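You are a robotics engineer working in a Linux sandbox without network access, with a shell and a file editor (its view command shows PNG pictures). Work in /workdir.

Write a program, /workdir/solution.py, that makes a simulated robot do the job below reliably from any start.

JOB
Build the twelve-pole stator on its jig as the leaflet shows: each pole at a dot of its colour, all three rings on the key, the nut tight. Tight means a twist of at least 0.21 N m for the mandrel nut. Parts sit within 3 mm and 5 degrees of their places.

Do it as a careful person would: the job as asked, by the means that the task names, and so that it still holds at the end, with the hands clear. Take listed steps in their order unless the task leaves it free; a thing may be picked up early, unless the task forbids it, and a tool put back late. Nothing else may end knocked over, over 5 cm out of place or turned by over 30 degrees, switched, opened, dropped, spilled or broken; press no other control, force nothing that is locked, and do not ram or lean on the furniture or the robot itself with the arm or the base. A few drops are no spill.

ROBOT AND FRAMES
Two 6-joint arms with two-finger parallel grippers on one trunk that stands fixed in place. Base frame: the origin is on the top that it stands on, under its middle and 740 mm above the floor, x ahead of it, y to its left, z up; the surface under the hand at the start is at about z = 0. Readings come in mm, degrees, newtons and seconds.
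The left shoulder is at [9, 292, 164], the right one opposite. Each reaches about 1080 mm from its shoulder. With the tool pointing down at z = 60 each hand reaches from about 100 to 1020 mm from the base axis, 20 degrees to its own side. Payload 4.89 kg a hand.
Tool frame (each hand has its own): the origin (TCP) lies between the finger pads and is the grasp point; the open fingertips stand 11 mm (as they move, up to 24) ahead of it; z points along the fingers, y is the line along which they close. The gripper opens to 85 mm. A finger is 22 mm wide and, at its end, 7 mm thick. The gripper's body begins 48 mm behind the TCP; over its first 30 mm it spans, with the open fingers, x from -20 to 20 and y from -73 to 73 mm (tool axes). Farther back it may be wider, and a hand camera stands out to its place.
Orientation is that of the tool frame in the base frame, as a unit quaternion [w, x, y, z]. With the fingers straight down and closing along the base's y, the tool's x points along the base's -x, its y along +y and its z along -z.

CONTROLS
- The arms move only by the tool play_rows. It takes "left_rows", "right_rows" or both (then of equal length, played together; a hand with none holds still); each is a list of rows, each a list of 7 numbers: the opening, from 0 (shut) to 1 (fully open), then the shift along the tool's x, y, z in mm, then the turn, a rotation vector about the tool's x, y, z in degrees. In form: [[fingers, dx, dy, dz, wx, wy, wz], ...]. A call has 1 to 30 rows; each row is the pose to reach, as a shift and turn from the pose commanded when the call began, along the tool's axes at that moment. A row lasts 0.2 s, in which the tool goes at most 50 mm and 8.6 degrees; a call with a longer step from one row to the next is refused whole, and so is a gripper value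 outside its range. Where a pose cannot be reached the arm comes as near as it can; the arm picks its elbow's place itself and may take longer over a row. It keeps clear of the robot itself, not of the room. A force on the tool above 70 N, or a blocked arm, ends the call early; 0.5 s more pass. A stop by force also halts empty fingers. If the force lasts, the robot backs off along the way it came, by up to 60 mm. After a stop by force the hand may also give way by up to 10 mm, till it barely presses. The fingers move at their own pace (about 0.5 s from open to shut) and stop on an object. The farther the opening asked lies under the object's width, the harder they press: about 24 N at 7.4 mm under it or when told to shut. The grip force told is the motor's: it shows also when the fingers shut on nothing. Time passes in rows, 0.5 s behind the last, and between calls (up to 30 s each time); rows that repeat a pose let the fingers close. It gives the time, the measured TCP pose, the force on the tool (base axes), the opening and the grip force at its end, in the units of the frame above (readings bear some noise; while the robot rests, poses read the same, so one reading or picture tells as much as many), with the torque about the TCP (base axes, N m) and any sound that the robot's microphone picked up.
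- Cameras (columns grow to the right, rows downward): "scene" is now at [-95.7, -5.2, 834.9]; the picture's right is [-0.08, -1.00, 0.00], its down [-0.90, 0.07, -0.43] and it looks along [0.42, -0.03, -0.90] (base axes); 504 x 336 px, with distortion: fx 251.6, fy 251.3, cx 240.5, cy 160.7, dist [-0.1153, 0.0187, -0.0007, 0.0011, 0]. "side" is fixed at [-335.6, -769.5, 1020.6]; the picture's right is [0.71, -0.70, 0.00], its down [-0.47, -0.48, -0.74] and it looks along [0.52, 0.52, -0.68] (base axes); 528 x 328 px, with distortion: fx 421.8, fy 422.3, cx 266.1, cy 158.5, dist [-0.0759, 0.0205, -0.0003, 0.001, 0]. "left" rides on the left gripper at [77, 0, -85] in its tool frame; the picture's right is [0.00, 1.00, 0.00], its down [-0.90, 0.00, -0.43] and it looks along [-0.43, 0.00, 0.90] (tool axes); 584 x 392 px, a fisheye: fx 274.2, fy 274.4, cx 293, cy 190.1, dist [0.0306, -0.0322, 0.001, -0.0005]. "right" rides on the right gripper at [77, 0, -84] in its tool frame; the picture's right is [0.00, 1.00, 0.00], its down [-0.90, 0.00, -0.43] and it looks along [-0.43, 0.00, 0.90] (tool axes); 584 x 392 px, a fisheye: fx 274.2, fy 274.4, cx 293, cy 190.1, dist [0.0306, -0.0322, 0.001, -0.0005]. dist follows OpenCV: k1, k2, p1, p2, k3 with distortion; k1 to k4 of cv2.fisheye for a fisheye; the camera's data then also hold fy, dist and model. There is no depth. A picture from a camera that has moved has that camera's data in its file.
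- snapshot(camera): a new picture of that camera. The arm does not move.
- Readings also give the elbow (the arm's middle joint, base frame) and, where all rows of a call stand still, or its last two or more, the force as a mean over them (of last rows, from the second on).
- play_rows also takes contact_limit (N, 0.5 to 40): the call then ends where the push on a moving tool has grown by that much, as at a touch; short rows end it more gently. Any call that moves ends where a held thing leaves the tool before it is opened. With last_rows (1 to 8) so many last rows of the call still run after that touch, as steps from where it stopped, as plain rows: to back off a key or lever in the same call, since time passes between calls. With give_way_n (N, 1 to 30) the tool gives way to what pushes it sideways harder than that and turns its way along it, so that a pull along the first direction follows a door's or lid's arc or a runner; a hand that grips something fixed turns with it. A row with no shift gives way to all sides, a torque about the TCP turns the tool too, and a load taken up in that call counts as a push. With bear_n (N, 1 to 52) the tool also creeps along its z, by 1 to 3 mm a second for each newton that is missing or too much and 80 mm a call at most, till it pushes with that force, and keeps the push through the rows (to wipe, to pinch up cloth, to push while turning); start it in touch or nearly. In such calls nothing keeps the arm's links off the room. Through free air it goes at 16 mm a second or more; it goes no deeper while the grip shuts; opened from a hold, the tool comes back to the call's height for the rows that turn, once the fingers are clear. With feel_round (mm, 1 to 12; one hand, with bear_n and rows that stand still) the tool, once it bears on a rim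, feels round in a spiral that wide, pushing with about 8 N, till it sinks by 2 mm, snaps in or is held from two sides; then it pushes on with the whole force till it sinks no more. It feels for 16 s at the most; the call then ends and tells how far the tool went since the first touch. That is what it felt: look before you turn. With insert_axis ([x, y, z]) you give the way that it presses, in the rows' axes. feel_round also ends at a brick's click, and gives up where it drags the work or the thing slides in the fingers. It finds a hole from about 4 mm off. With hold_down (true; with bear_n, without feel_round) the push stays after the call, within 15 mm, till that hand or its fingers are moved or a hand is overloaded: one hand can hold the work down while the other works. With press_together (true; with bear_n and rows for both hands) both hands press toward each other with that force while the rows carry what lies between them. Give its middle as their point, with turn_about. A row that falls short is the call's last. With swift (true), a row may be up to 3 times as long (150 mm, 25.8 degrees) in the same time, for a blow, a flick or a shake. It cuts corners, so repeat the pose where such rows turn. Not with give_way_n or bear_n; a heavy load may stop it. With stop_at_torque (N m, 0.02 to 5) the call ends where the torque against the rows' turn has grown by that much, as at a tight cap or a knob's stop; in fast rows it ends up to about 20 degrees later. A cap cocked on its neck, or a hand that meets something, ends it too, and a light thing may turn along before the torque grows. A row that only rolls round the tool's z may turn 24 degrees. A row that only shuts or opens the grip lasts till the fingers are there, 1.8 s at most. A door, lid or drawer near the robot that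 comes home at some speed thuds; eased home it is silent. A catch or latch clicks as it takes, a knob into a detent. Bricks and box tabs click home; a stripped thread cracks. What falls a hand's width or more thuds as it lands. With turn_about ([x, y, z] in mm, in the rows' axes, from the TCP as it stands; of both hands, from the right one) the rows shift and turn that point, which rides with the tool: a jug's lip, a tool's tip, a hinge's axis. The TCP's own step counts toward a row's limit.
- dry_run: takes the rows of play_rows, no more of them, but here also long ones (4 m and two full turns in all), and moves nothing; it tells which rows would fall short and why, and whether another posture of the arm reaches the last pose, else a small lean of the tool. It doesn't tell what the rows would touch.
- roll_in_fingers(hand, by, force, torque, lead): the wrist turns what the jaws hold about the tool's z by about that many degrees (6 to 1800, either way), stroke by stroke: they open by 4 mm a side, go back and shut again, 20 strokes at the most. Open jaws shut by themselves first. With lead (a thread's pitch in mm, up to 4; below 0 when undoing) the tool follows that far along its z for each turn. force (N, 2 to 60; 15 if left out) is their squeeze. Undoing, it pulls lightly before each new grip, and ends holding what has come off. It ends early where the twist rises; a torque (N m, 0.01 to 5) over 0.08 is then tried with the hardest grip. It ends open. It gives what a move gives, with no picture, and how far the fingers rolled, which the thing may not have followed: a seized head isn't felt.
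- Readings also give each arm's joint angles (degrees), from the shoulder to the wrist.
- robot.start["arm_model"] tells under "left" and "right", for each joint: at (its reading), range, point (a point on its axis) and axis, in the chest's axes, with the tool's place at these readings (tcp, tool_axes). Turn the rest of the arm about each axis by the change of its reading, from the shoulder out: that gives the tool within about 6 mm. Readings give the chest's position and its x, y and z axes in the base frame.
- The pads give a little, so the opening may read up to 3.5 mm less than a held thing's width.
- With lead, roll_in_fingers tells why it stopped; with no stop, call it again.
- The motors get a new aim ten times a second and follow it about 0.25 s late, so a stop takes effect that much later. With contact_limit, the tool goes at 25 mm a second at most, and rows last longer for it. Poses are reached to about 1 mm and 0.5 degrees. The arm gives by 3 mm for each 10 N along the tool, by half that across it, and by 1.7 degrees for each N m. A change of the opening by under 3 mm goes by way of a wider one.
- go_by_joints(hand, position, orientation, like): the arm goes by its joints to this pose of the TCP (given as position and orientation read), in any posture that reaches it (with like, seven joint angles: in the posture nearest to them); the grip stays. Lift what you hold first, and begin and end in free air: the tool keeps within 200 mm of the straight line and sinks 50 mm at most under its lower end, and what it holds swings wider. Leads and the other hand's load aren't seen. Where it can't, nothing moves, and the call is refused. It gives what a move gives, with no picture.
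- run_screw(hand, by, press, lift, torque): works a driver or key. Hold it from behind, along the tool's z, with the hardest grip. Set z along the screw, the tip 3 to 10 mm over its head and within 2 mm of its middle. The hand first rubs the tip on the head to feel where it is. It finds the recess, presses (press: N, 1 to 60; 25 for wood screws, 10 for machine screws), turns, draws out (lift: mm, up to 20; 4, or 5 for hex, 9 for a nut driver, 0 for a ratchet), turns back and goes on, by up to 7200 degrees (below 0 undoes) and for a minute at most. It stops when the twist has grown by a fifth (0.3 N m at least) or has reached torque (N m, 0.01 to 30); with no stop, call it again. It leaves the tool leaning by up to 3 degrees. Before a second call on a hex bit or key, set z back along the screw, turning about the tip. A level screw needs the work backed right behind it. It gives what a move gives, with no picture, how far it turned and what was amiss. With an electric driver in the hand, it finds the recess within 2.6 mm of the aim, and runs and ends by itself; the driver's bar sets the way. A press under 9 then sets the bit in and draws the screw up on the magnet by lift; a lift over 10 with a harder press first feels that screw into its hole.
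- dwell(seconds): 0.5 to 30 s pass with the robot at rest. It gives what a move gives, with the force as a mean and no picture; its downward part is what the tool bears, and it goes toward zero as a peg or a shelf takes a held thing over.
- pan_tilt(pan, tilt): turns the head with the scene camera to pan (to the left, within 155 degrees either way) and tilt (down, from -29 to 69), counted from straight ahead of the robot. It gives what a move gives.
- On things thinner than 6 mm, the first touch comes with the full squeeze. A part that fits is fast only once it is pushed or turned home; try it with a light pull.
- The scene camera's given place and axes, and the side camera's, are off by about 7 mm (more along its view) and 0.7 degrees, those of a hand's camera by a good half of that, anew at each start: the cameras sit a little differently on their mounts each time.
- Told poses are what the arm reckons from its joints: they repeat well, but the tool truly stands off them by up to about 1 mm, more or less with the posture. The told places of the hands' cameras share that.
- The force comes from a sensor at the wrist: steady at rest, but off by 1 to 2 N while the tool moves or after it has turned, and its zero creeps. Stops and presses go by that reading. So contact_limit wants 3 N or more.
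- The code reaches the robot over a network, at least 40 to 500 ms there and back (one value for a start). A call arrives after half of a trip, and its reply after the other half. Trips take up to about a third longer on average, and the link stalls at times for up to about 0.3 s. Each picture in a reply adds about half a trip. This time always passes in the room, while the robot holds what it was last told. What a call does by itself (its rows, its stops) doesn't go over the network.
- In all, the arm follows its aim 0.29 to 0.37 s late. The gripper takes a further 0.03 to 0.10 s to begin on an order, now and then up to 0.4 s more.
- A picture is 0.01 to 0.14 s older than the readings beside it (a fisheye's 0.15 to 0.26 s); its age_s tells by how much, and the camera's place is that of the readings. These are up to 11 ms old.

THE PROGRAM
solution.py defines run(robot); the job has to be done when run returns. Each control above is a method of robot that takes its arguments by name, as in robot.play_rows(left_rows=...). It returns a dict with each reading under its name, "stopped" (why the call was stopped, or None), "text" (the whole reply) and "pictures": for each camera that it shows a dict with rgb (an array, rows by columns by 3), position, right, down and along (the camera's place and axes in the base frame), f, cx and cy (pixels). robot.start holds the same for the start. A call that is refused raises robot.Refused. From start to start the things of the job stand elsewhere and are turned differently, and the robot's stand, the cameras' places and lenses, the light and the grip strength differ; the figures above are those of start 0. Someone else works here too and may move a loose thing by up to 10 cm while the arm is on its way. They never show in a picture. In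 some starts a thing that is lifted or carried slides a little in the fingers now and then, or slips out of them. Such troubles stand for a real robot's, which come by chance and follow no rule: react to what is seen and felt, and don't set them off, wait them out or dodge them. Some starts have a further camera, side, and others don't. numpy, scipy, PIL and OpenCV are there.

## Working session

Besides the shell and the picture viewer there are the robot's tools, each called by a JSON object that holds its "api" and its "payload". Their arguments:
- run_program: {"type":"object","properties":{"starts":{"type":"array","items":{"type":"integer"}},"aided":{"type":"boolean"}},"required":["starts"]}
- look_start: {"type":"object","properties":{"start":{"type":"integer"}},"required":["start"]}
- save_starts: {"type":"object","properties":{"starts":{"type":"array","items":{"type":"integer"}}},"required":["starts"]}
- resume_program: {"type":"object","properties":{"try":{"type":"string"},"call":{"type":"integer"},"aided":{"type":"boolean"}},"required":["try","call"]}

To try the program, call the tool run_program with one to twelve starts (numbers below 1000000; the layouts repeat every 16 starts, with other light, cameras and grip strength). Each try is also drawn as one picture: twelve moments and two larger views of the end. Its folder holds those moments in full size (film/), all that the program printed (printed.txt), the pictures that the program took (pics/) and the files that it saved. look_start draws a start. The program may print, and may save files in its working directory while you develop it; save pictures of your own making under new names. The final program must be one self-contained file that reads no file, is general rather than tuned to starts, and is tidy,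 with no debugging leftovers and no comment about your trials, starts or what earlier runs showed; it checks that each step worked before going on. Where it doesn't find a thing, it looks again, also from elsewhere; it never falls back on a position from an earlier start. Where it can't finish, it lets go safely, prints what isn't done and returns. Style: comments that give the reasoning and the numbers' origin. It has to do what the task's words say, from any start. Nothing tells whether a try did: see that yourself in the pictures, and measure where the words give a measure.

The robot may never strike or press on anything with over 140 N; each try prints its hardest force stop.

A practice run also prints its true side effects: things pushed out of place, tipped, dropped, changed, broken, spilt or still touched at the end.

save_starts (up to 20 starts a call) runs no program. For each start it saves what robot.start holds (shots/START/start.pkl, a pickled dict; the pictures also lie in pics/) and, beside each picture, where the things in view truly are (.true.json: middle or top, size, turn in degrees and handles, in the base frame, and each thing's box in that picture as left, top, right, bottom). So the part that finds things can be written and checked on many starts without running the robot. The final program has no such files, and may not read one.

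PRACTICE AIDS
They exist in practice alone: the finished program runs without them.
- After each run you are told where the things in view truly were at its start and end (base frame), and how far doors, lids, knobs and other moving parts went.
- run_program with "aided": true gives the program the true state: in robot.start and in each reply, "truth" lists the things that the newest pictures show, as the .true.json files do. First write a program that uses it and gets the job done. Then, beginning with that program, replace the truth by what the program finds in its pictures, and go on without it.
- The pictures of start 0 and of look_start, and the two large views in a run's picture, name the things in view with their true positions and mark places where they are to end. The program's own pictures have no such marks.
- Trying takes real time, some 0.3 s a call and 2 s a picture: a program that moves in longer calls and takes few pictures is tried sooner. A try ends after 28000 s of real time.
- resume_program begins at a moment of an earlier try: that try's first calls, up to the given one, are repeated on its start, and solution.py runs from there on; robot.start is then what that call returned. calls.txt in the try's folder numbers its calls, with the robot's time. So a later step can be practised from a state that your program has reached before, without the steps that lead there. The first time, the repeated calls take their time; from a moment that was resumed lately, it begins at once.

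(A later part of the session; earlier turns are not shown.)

View /workdir/pics/a0.png

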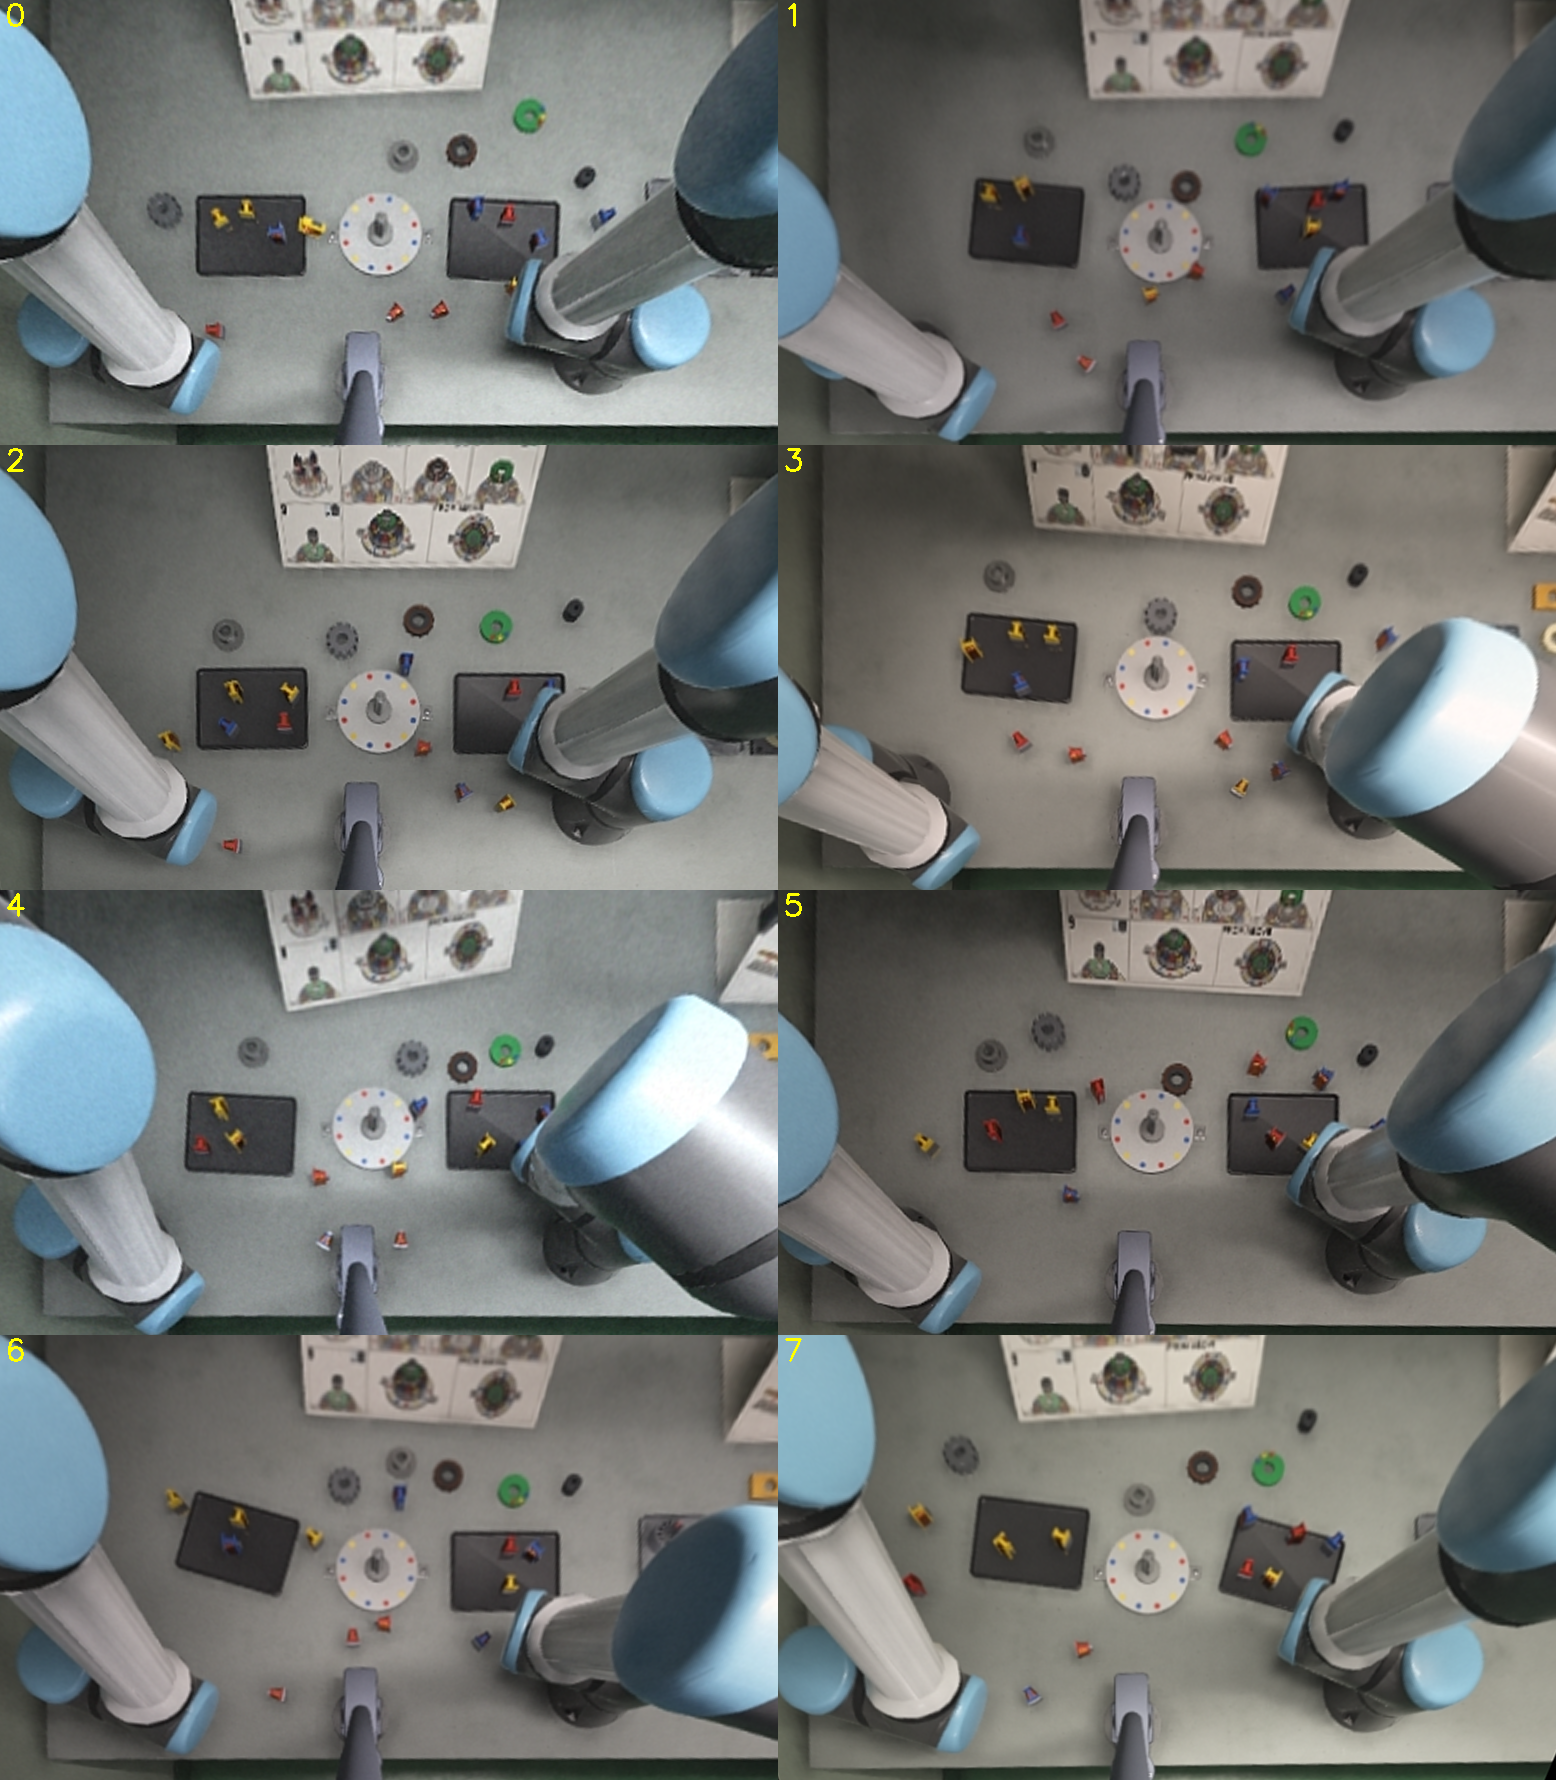

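View /workdir/pics/a1.png

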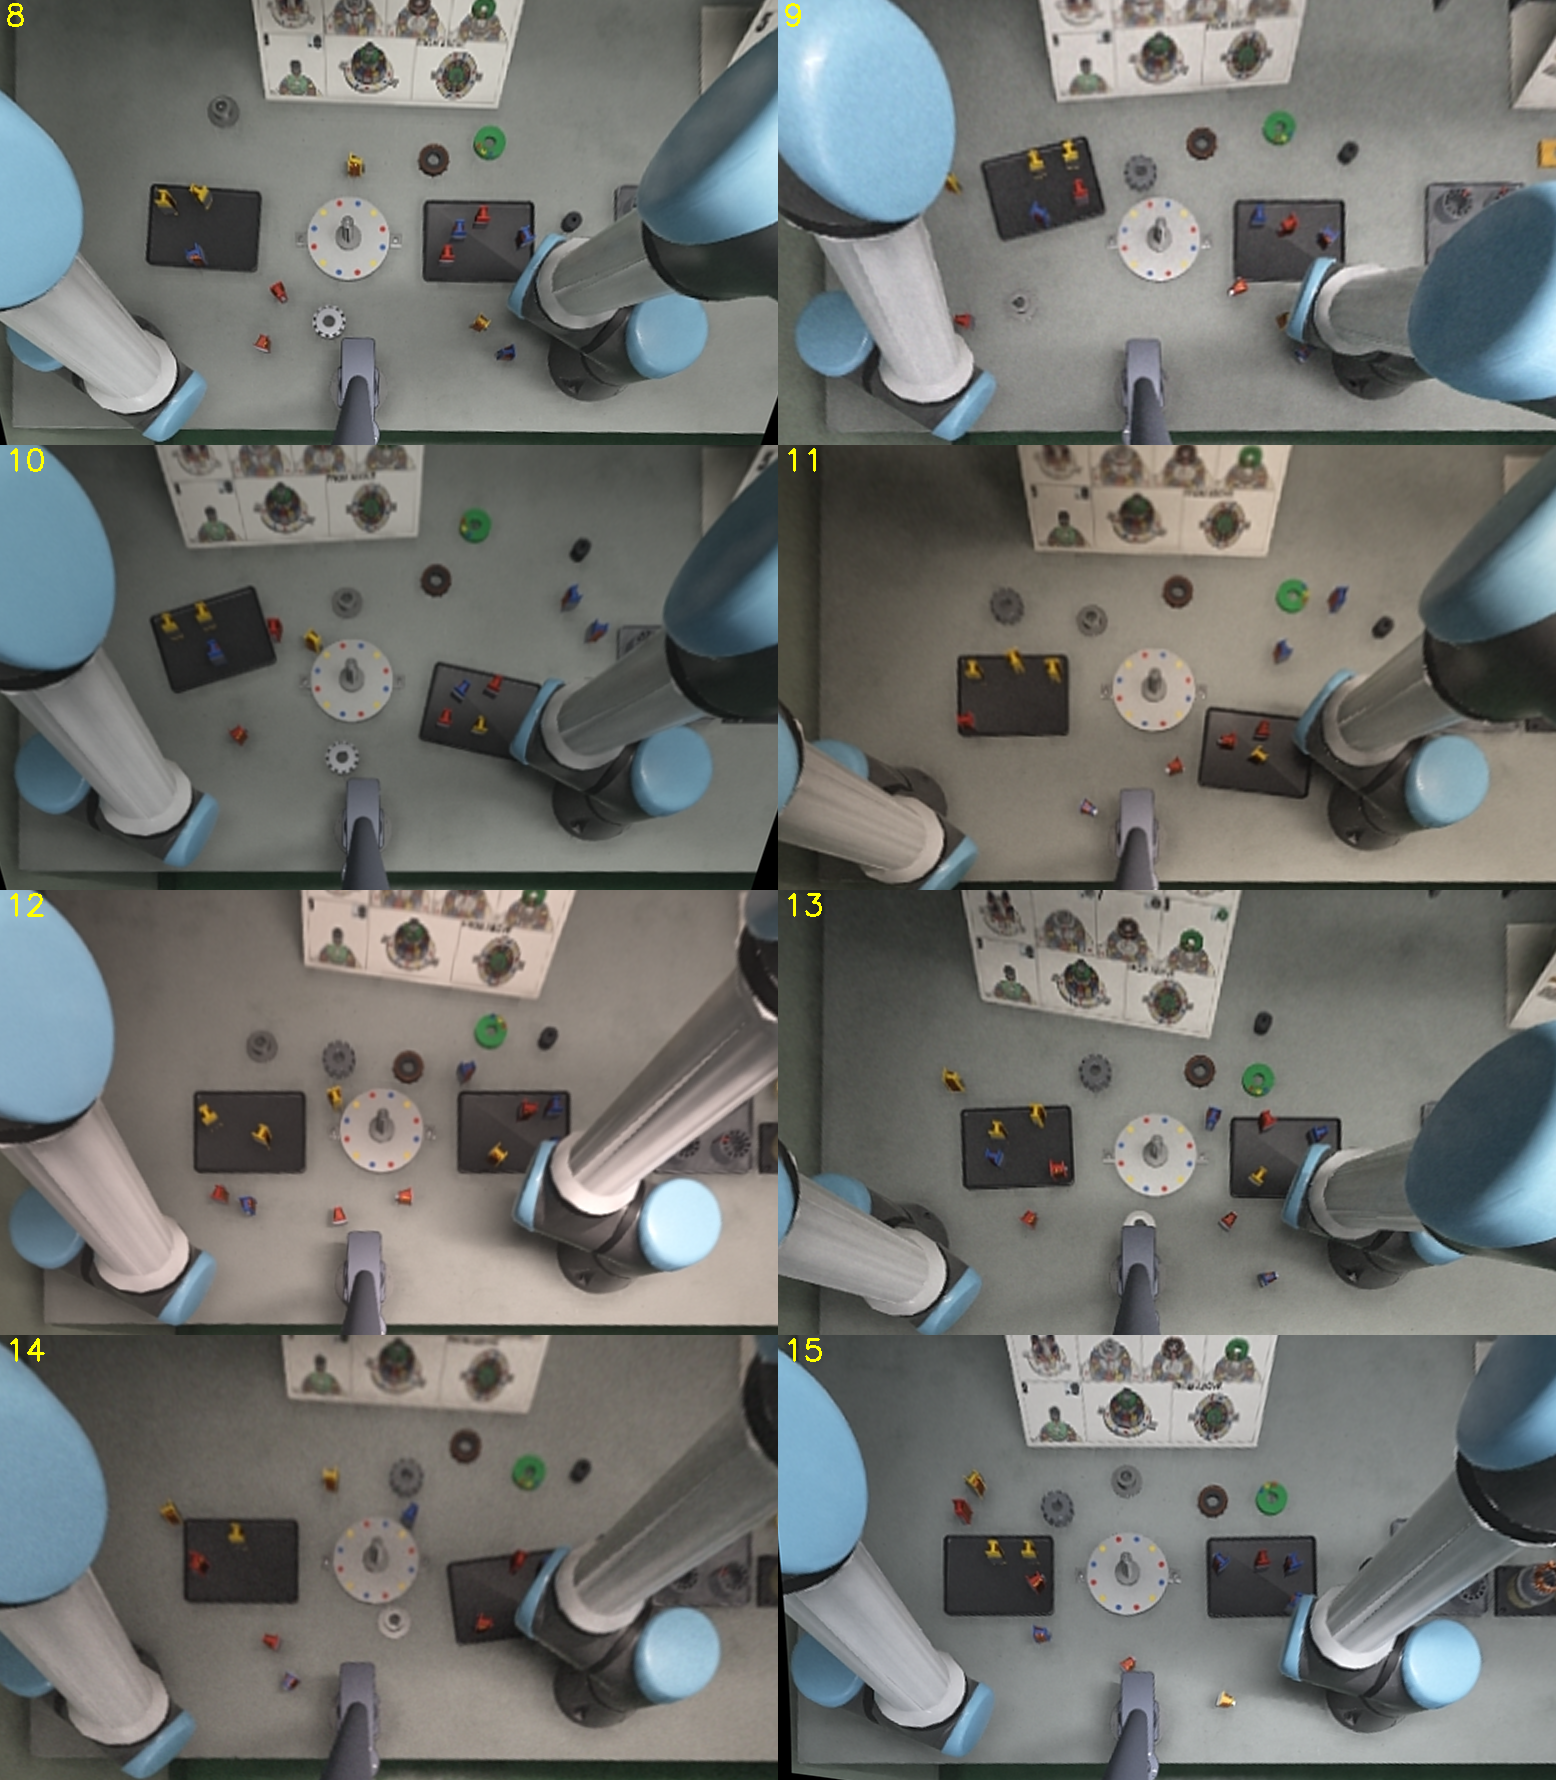

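```bash
cd /workdir; mkdir -p dev; cat > dev/base0.py <<'E'
import numpy as np, cv2, pickle, time
from scipy.spatial.transform import Rotation as Rot
def quatR(q): return Rot.from_quat([q[1],q[2],q[3],q[0]]).as_matrix()
def Rz(a): return Rot.from_euler('z',a,degrees=True).as_matrix()
def Ry(a): return Rot.from_euler('y',a,degrees=True).as_matrix()
def Rx(a): return Rot.from_euler('x',a,degrees=True).as_matrix()
DOWN=np.diag([-1.,1,-1])
class Arm:
    def __init__(s,robot,h):
        s.robot=robot; s.h=h; s.sync(robot.start); s.g=robot.start[h+'_width']/85
        s.g=min(1,s.g)
    def sync(s,r):
        s.p=np.array(r[s.h+'_position'],float); s.R=quatR(r[s.h+'_orientation'])
    def move(s,p,R=None,g=None,step=45,turn=8,hold=1,**kw):
        p=np.array(p,float); R=s.R if R is None else R
        if g is not None: s.g=g
        while True:
            d=s.R.T@(p-s.p); w=Rot.from_matrix(s.R.T@R).as_rotvec(degrees=True)
            n=max(1,int(np.ceil(max(np.linalg.norm(d)/step,np.linalg.norm(w)/turn))))
            m=min(n,30-hold)
            rows=[[s.g,*(d*i/n),*(w*i/n)] for i in range(1,m+1)]
            rows+= [rows[-1]]*hold
            r=s.robot.play_rows(**{s.h+'_rows':[[float(x) for x in q] for q in rows]},**kw)
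            s.p=s.p+s.R@(d*m/n); s.R=s.R@Rot.from_rotvec(w*m/n,degrees=True).as_matrix()
            if r['stopped']:
                print('STOP',r['text']); s.sync(r); return r
            if m==n:
                e=np.array(r[s.h+'_position'])-s.p
                if np.linalg.norm(e)>3: print('off',e,r['text'])
                return r
    def look(s,X,dist,yaw,lean=25.5):
        R=Rz(yaw)@DOWN@Ry(lean)
        al=R@np.array([-.4305,0,.9026]); c=np.array(X)-dist*al
        return s.move(c-R@np.array([77,0,-85.]),R,hold=2)
N=[0]
def snap(robot,cam,tag):
    r=robot.snapshot(camera=cam); p=r['pictures'][cam]
    pickle.dump(r,open(f's{N[0]:03d}_{tag}.pkl','wb')); N[0]+=1
    return r
E
cat dev/base0.py > solution.py; cat >> solution.py <<'E'
def run(robot):
    T={}
    print(robot.start['truth'] if not isinstance(robot.start['truth'],list) else robot.start['truth'][:2])
    L=Arm(robot,'left'); Rr=Arm(robot,'right')
    t=time.time()
    r=L.move([450,78,357]); print(r['text'],list(r),time.time()-t)
    L.look([640,-10,120],260,0,-10); r=snap(robot,'left','leaf'); print(r['text'],list(r))
    L.look([620,80,130],200,0,-10); r=snap(robot,'left','leaf')
    L.look([620,-110,130],200,0,-10); r=snap(robot,'left','leaf')
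    L.look([570,-30,50],200,0,-10); r=snap(robot,'left','leaf')
    J=[272,-30,30]
    L.move([350,0,250])
    L.look(J,190,0); snap(robot,'left','jig')
    for y in (0,90,-90):
        L.look(J,190,0,-10)
        L.look(J,180,y,-10); snap(robot,'left','jig')
    L.look(J,250,0,0)
    for nm,X in (('hub',[316,361,10]),('pole',[266,155,25]),('lying',[283,92,20]),('flange',[419,-71,9]),('star',[428,-178,5])):
        L.look(X,260,0,0)
        L.look(X,150,0); snap(robot,'left',nm)
        L.look(X,175,0,-15); snap(robot,'left',nm)
        L.look(X,175,90 if nm!='star' else -60,-15); snap(robot,'left',nm)
        L.look(X,260,0,0)
    L.move([400,300,300])
    for nm,X in (('term',[492,-301,9]),('nut',[380,-400,10])):
        Rr.look(X,260,0,0)
        Rr.look(X,150,0); snap(robot,'right',nm)
        Rr.look(X,175,0,-15); snap(robot,'right',nm)
        Rr.look(X,260,0,0)
    print(robot.dry_run(left_rows=[[1,400,0,250,0,0,0],[1,400,-200,250,0,0,0]]))
E
```

```text
(no output)
```

{"api": "run_program", "payload": {"starts": [0], "aided": true}}

```text
start 0: the program ran to its end; ended at 128 s after 76 calls; force stops 0; side effects: none; picture: runs/002_start0/film.png
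truly, at the start (base frame, mm): slotted hub middle [316.0, 361.0, 10.0], turned -127.0 degrees; red pole middle [299.0, -254.0, 25.0], turned 178.0 degrees; yellow pole middle [292.0, 255.0, 25.0], turned -150.0 degrees; blue pole middle [266.0, 155.0, 25.0], turned -82.0 degrees; red pole middle [131.0, -134.0, 21.0], turned -60.0 degrees; yellow pole middle [283.0, 92.0, 21.0], turned 84.0 degrees; blue pole middle [256.0, -309.0, 25.0], turned -157.0 degrees; red pole middle [126.0, -55.0, 21.0], turned -47.0 degrees; yellow pole middle [307.0, 205.0, 25.0], turned -180.0 degrees; blue pole middle [299.0, -429.0, 21.0], turned 113.0 degrees; red pole middle [94.0, 266.0, 21.0], turned -90.0 degrees; yellow pole middle [175.0, -268.0, 21.0], turned -118.0 degrees; blue pole middle [312.0, -200.0, 25.0], turned 8.0 degrees; locking flange middle [419.0, -71.0, 9.0], turned -124.0 degrees; star ring middle [428.0, -178.0, 5.0], turned -104.0 degrees; terminal ring middle [492.0, -301.0, 9.0], turned 168.0 degrees
truly, at the end (base frame, mm): slotted hub middle [316.0, 361.0, 10.0], turned -127.0 degrees; red pole middle [299.0, -254.0, 25.0], turned 178.0 degrees; yellow pole middle [292.0, 255.0, 25.0], turned -150.0 degrees; blue pole middle [266.0, 155.0, 25.0], turned -82.0 degrees; red pole middle [131.0, -134.0, 21.0], turned -60.0 degrees; yellow pole middle [283.0, 92.0, 21.0], turned 84.0 degrees; blue pole middle [256.0, -309.0, 25.0], turned -157.0 degrees; red pole middle [126.0, -55.0, 21.0], turned -47.0 degrees; yellow pole middle [307.0, 205.0, 25.0], turned -180.0 degrees; blue pole middle [299.0, -429.0, 21.0], turned 113.0 degrees; red pole middle [94.0, 266.0, 21.0], turned -90.0 degrees; yellow pole middle [175.0, -268.0, 21.0], turned -118.0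 degrees; blue pole middle [312.0, -200.0, 25.0], turned 8.0 degrees; locking flange middle [419.0, -71.0, 9.0], turned -124.0 degrees; star ring middle [428.0, -178.0, 5.0], turned -104.0 degrees; terminal ring middle [492.0, -301.0, 9.0], turned 168.0 degrees
rm would meet the robot's body; short by 184.0 mm and 0.0 degrees; another posture of the arm reaches the last pose)", 'left hand would fall short': "row 1, 2 (row 1: the arm would meet the robot's body; short by 184.0 mm and 0.0 degrees; another posture of the arm reaches the last pose)", 'truth': [{'name': 'slotted hub', 'centre': [316.0, 361.0, 10.0], 'size': [58.0, 58.0, 20.0], 'yaw': -127.0, 'tilt': 0, 'foot_top_z': [0.0, 20.0]}, {'name': 'red pole', 'centre': [299.0, -254.0, 25.0], 'size': [30.0, 25.0, 42.0], 'yaw': 178.0, 'tilt': 0, 'foot_top_z': [4.0, 46.0]}, {'name': 'yellow pole', 'centre': [292.0, 255.0, 25.0], 'size': [30.0, 25.0, 42.0], 'yaw': -150.0, 'tilt': 0, 'foot_top_z': [4.0, 46.0]}, {'name': 'blue pole', 'centre': [266.0, 155.0, 25.0], 'size': [30.0, 25.0, 42.0], 'yaw': -82.0, 'tilt': 0, 'foot_top_z': [4.0, 46.0]}, {'name': 'red pole', 'centre': [131.0, -134.0, 21.0], 'size': [30.0, 25.0, 42.0], 'yaw': -60.0, 'tilt': 0, 'foot_top_z': [0.0, 42.0]}, {'name': 'yellow pole', 'centre': [283.0, 92.0, 21.0], 'size': [30.0, 25.0, 42.0], 'yaw': 84.0, 'tilt': 56, 'foot_top_z': [-3.0, 45.0]}, {'name': 'blue pole', 'centre': [256.0, -309.0, 25.0], 'size': [30.0, 25.0, 42.0], 'yaw': -157.0, 'tilt': 0, 'foot_top_z': [4.0, 46.0]}, {'name': 'red pole', 'centre': [126.0, -55.0, 21.0], 'size': [30.0, 25.0, 42.0], 'yaw': -47.0, 'tilt': 0, 'foot_top_z': [0.0, 42.0]}, {'name': 'yellow pole', 'centre': [307.0, 205.0, 25.0], 'size': [30.0, 25.0, 42.0], 'yaw': -180.0, 'tilt': 0, 'foot_top_z': [4.0, 46.0]}, {'name': 'blue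 pole', 'centre': [299.0, -429.0, 21.0], 'size': [30.0, 25.0, 42.0], 'yaw': 113.0, 'tilt': 0, 'foot_top_z': [0.0, 42.0]}, {'name': 'red pole', 'centre': [94.0, 266.0, 21.0], 'size': [30.0, 25.0, 42.0], 'yaw': -90.0, 'tilt': 0, 'foot_top_z': [0.0, 42.0]}, {'name': 'yellow pole', 'centre': [175.0, -268.0, 21.0], 'size': [30.0, 25.0, 42.0], 'yaw': -118.0, 'tilt': 0, 'foot_top_z': [0.0, 42.0]}, {'name': 'blue pole', 'centre': [312.0, -200.0, 25.0], 'size': [30.0, 25.0, 42.0], 'yaw': 8.0, 'tilt': 0, 'foot_top_z': [4.0, 46.0]}, {'name': 'locking flange', 'centre': [419.0, -71.0, 9.0], 'size': [57.0, 57.0, 17.0], 'yaw': -124.0, 'tilt': 0, 'foot_top_z': [0.0, 17.0]}, {'name': 'star ring', 'centre': [428.0, -178.0, 5.0], 'size': [57.0, 57.0, 9.0], 'yaw': -104.0, 'tilt': 0, 'foot_top_z': [0.0, 9.0]}, {'name': 'terminal ring', 'centre': [492.0, -301.0, 9.0], 'size': [57.0, 57.0, 18.0], 'yaw': 168.0, 'tilt': 0, 'foot_top_z': [0.0, 18.0]}], 'pictures': {}}
```

```bash
cd /workdir; ls runs/* runs/002_start0/pics | head -70 | tr '\n' ' '; cut -c1-600 runs/002_start0/printed.txt | head -70; head -8 runs/002_start0/calls.txt | cut -c1-200
cat > dev/mont.py <<'E'
import sys,pickle,cv2,numpy as np,glob
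def mont(files,out,cols=2,sc=1.5,crop=None,flip=False):
    o=[]
    for f in files:
        r=pickle.load(open(f,'rb')); p=list(r['pictures'].values())[0] if 'pictures' in r else r
        im=p['rgb']
        if crop: im=im[crop[1]:crop[3],crop[0]:crop[2]]
        if flip: im=im[::-1,::-1]
        im=cv2.resize(im,None,fx=sc,fy=sc,interpolation=cv2.INTER_CUBIC)
        cv2.putText(im,f.split('/')[-1][:-4],(5,18),0,.6,(255,0,255),1); o.append(im)
    while len(o)%cols: o.append(o[0]*0)
    cv2.imwrite(out,np.vstack([np.hstack(o[i:i+cols]) for i in range(0,len(o),cols)])[...,::-1])
E
cd dev; python3 -c "
from mont import *
mont(sorted(glob.glob('../runs/002_start0/**/s*leaf.pkl',recursive=True)),'../pics/a.png',2,1.6,flip=True)
mont(sorted(glob.glob('../runs/002_start0/**/s*jig.pkl',recursive=True)),'../pics/b.png',2,3,(163,70,423,310))
"
```

```text
runs/002_start0: calls.txt film film.png pics printed.txt s000_leaf.pkl s001_leaf.pkl s002_leaf.pkl s003_leaf.pkl s004_jig.pkl s005_jig.pkl s006_jig.pkl s007_jig.pkl s008_hub.pkl s009_hub.pkl s010_hub.pkl s011_pole.pkl s012_pole.pkl s013_pole.pkl s014_lying.pkl s015_lying.pkl s016_lying.pkl s017_flange.pkl s018_flange.pkl s019_flange.pkl s020_star.pkl s021_star.pkl s022_star.pkl s023_term.pkl s024_term.pkl s025_nut.pkl s026_nut.pkl solution.py  runs/002_start0/pics: 000_left.json 000_left.png 000_right.json 000_right.png 000_scene.json 000_scene.png 000_side.json 000_side.png 003_left.json 003_left.png 006_left.json 006_left.png 008_left.json 008_left.png 010_left.json 010_left.png 014_left.json 014_left.png 018_left.json 018_left.png 022_left.json 022_left.png 026_left.json 026_left.png 031_left.json 031_left.png 033_left.json 033_left.png 036_left.json 036_left.png 041_left.json 041_left.png 043_left.json 043_left.png [{'name':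 'slotted hub', 'centre': [316.0, 361.0, 10.0], 'size': [58.0, 58.0, 20.0], 'yaw': -127.0, 'tilt': 0, 'foot_top_z': [0.0, 20.0]}, {'name': 'red pole', 'centre': [299.0, -254.0, 25.0], 'size': [30.0, 25.0, 42.0], 'yaw': 178.0, 'tilt': 0, 'foot_top_z': [4.0, 46.0]}]
t: 1.6
left_position: [449.6, 78.1, 357.2]
left_orientation: [0.0, 0.0, 1.0, 0.0]
left_wrist_force: [0.0, -0.1, 0.0]
left_moment: [0.01, 0.01, 0.0]
left_width: 85.1
left_grasp_force: 0.1
left_joint angles: [26.3, 1.2, 0.0, 87.3, 88.5, 90.0, 26.3]
left_elbow: [64.9, 410.2, 589.0]
right_position: [550.8, -405.4, 311.4]
right_orientation: [0.0, 0.0, 1.0, 0.0]
right_wrist_force: [-0.1, -0.1, -0.2]
right_moment: [0.03, -0.01, -0.01]
right_width: 85.1
right_grasp_force: 0.0
right_joint angles: [-14.1, -2.5, 0.0, 97.6, 95.1, 90.0, -14.1]
right_elbow: [44.0, -408.9, 588.9]
left joints allow a turn about the tool's z of: [200.0, -140.0]
chest position: [-0.0, 0.1, 163.9]
chest axes: [[1.0, 0.0001, 0.0], [-0.0001, 1.0, 0.0], [0.0, 0.0, 1.0]]
head pan, tilt: [-4.6, 64.8] ['stopped', 'text', 't', 'left_position', 'left_orientation', 'left_wrist_force', 'left_moment', 'left_width', 'left_grasp_force', 'left_joint angles', 'left_elbow', 'right_position', 'right_orientation', 'right_wrist_force', 'right_moment', 'right_width', 'right_grasp_force', 'right_joint angles', 'right_elbow', "left joints allow a turn about the tool's z of", 'chest position', 'chest axes', 'head pan, tilt', 'truth', 'pictures'] 0.5364601612091064
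taken ['stopped', 'text', 'taken', 'truth', 'pictures']
off [ 7.67629175  0.6        -4.79940532] t: 42.8
left_position: [306.4, 361.6, 76.1]
left_orientation: [0.077, -0.001, 0.997, 0.001]
left_wrist_force: [0.6, -0.2, 0.5]
left_moment: [0.05, 0.1, 0.0]
left_width: 85.1
left_grasp_force: 0.0
left_joint angles: [-22.3, -39.3, 0.0, 158.6, 127.4, 86.8, -22.0]
left_elbow: [-186.9, 310.9, 493.0]
left hand out of reach, approached as far as the arm can: row 6 (row 6: the arm would meet the robot's body; short by 9.0 mm and 6.0 degrees)
right_position: [550.9, -405.5, 311.5]
right_orientation: [0.0, 0.0, 1.0, 0.0]
right_wrist_force: [0.7, 0.3, 0.0]
right_moment: [-0.03, 0.1, 0.01]
right_width: 85.1
right_grasp_force: 0.0
right_joint angles: [-14.1, -2.4, 0.0, 97.6, 95.1, 90.0, -14.1]
right_elbow: [44.0, -408.9, 588.9]
left joints allow a turn about the tool's z of: [150.0, -190.0]
chest position: [-0.0, 0.1, 163.9]
chest axes: [[1.0, 0.0001, 0.0], [-0.0001, 1.0, 0.0], [0.0, 0.0, 1.0]]
head pan, tilt: [-4.6, 64.8]
off [ 7.9         0.77629175 -6.99940532] t: 46.7
left_position: [323.9, 344.5, 73.9]
left_orientation: [0.054, -0.695, 0.705, 0.131]
left_wrist_force: [-3.7, 0.5, 1.6]
left_mean force: [-3.58, 0.48, 1.82]
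left_moment: [-0.1, -0.57, -0.12]
left_width: 85.1
left_grasp_force: 0.2
left_joint angles: [0.8, -13.9, 0.0, 145.3, 124.8, 104.9, 90.9]
left_elbow: [-42.9, 414.0, 577.0]
right_position: [550.9, -405.6, 311.5]
right_orientation: [0.0, 0.0, 1.0, 0.0]
right_wrist_force: [0.6, 0.1, -0.4]
right_mean force: [0.63, 0.06, -0.18]
right_moment: [0.01, 0.1, 0.01]
right_width: 85.1
right_grasp_force: 0.1
right_joint angles: [-14.1, -2.5, 0.0, 97.6, 95.1, 90.0, -14.1]
right_elbow: [44.0, -408.9, 588.9]
left joints allow a turn about the tool's z of: [260.0, -80.0]
chest position: [-0.0, 0.1, 163.9]
chest axes: [[1.0, 0.0, 0.0], [0.0, 1.0, 0.0], [0.0, 0.0, 1.0]]
head pan, tilt: [-4.6, 64.8]
off [16.43   0.8   -3.876] t: 50.6
left_position: [297.5, 361.8, 155.8]
1 1.6 s play_rows
2 3.8 s play_rows
3 4.0 s snapshot
4 5.9 s play_rows
5 6.0 s snapshot
6 8.4 s play_rows
7 8.5 s snapshot
8 10.4 s play_rows
```

View /workdir/pics/a.png

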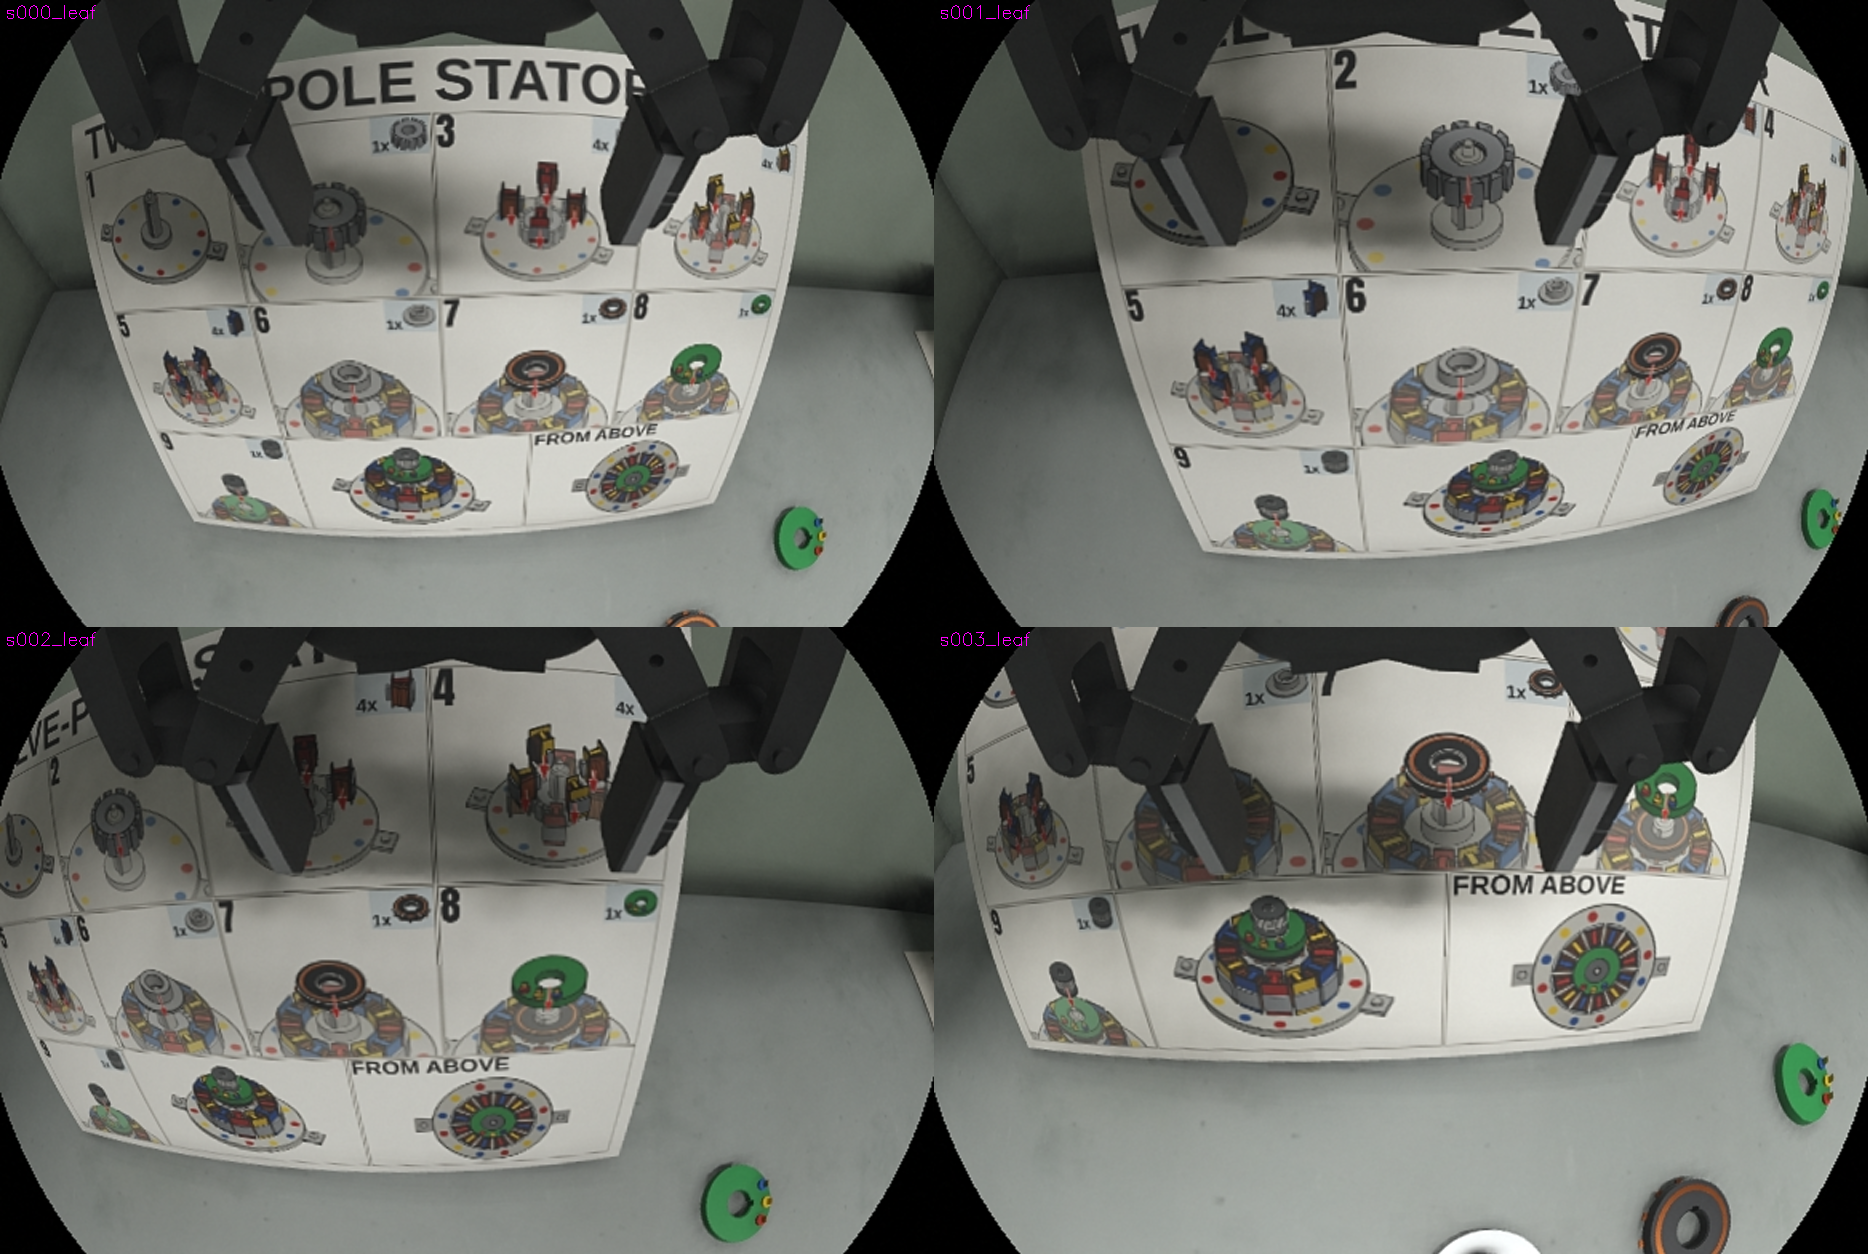

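View /workdir/pics/b.png

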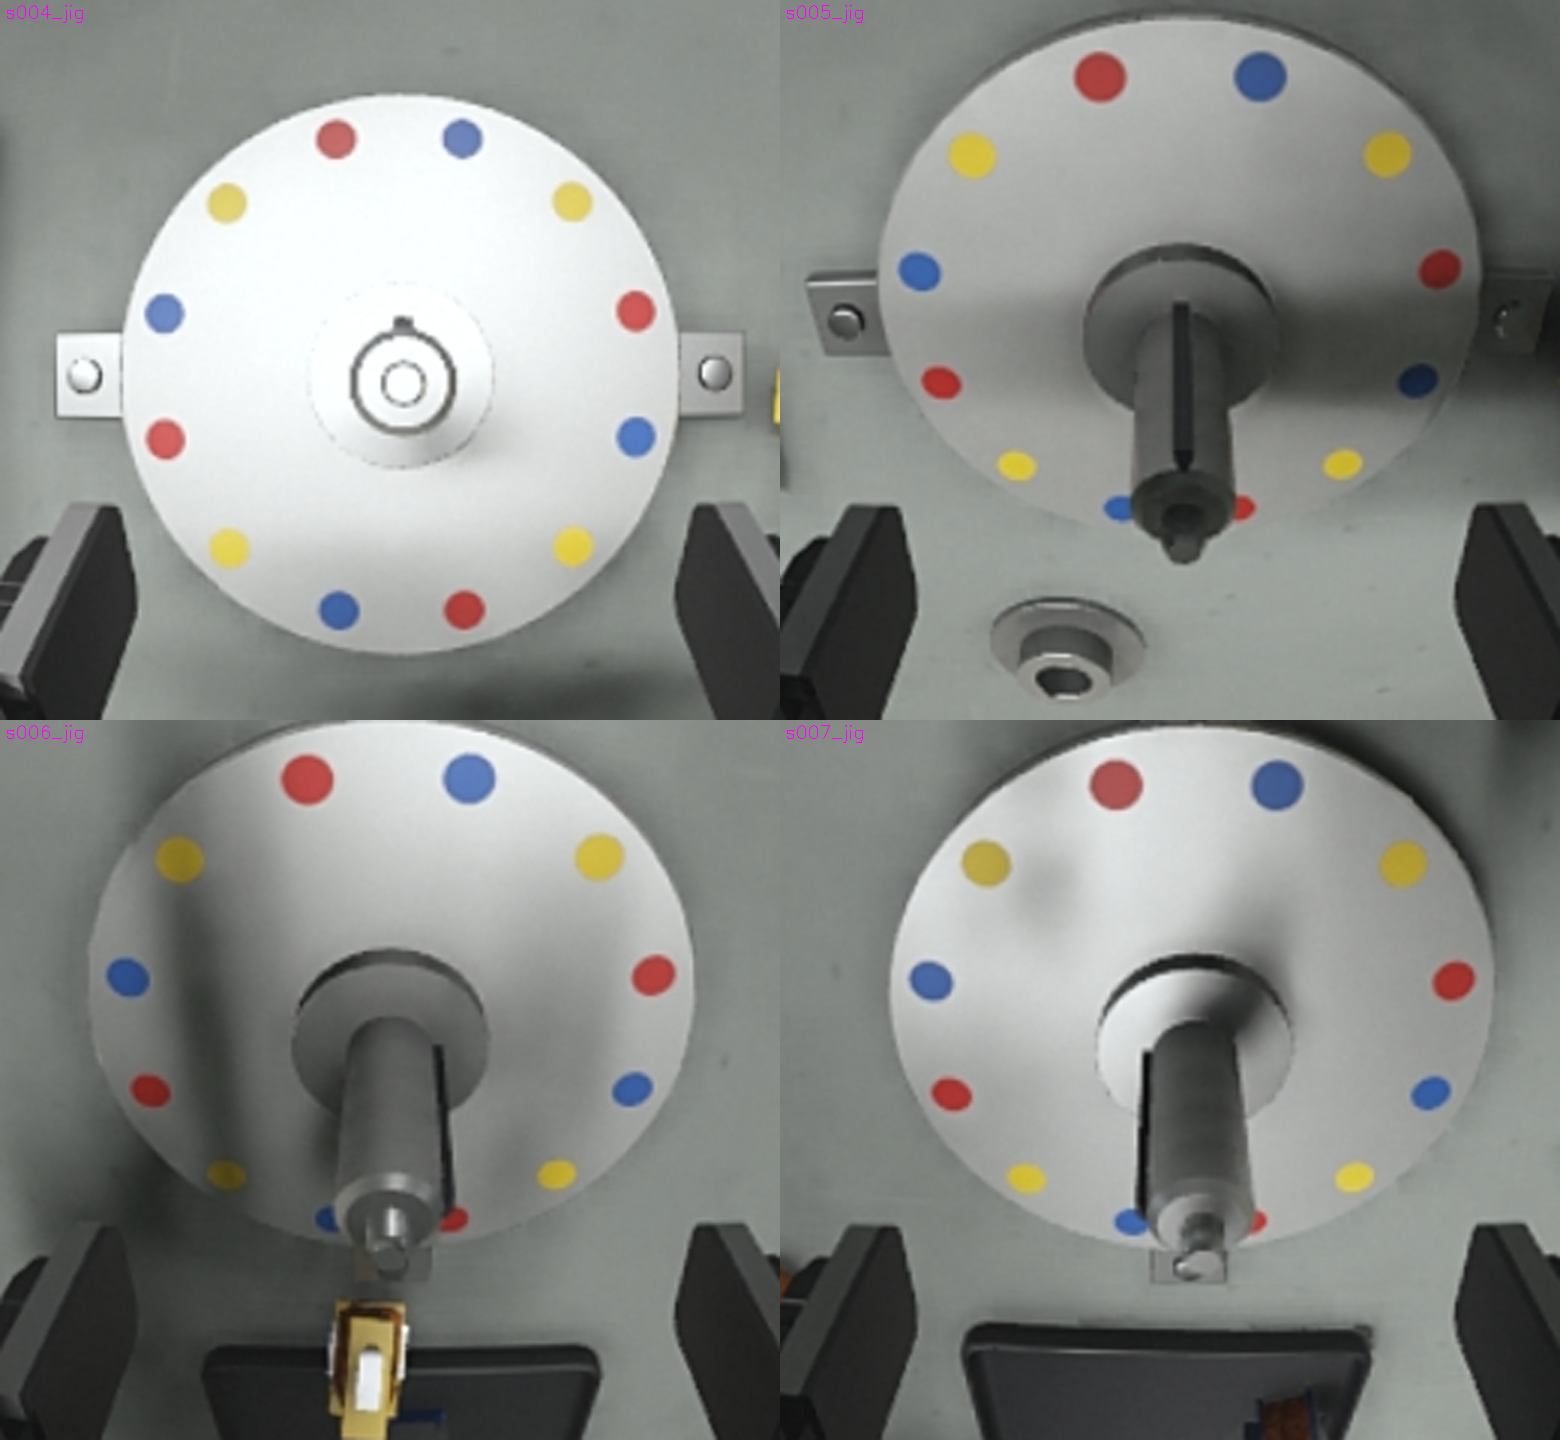

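```bash
cd /workdir/dev; python3 -c "
from mont import *
f=sorted(glob.glob('../runs/002_start0/s0*.pkl'))
mont(f[8:17],'../pics/a.png',3,4,(223,120,363,260))
mont(f[17:],'../pics/b.png',4,3.4,(223,120,363,260))
"
```

```text
(no output)
```

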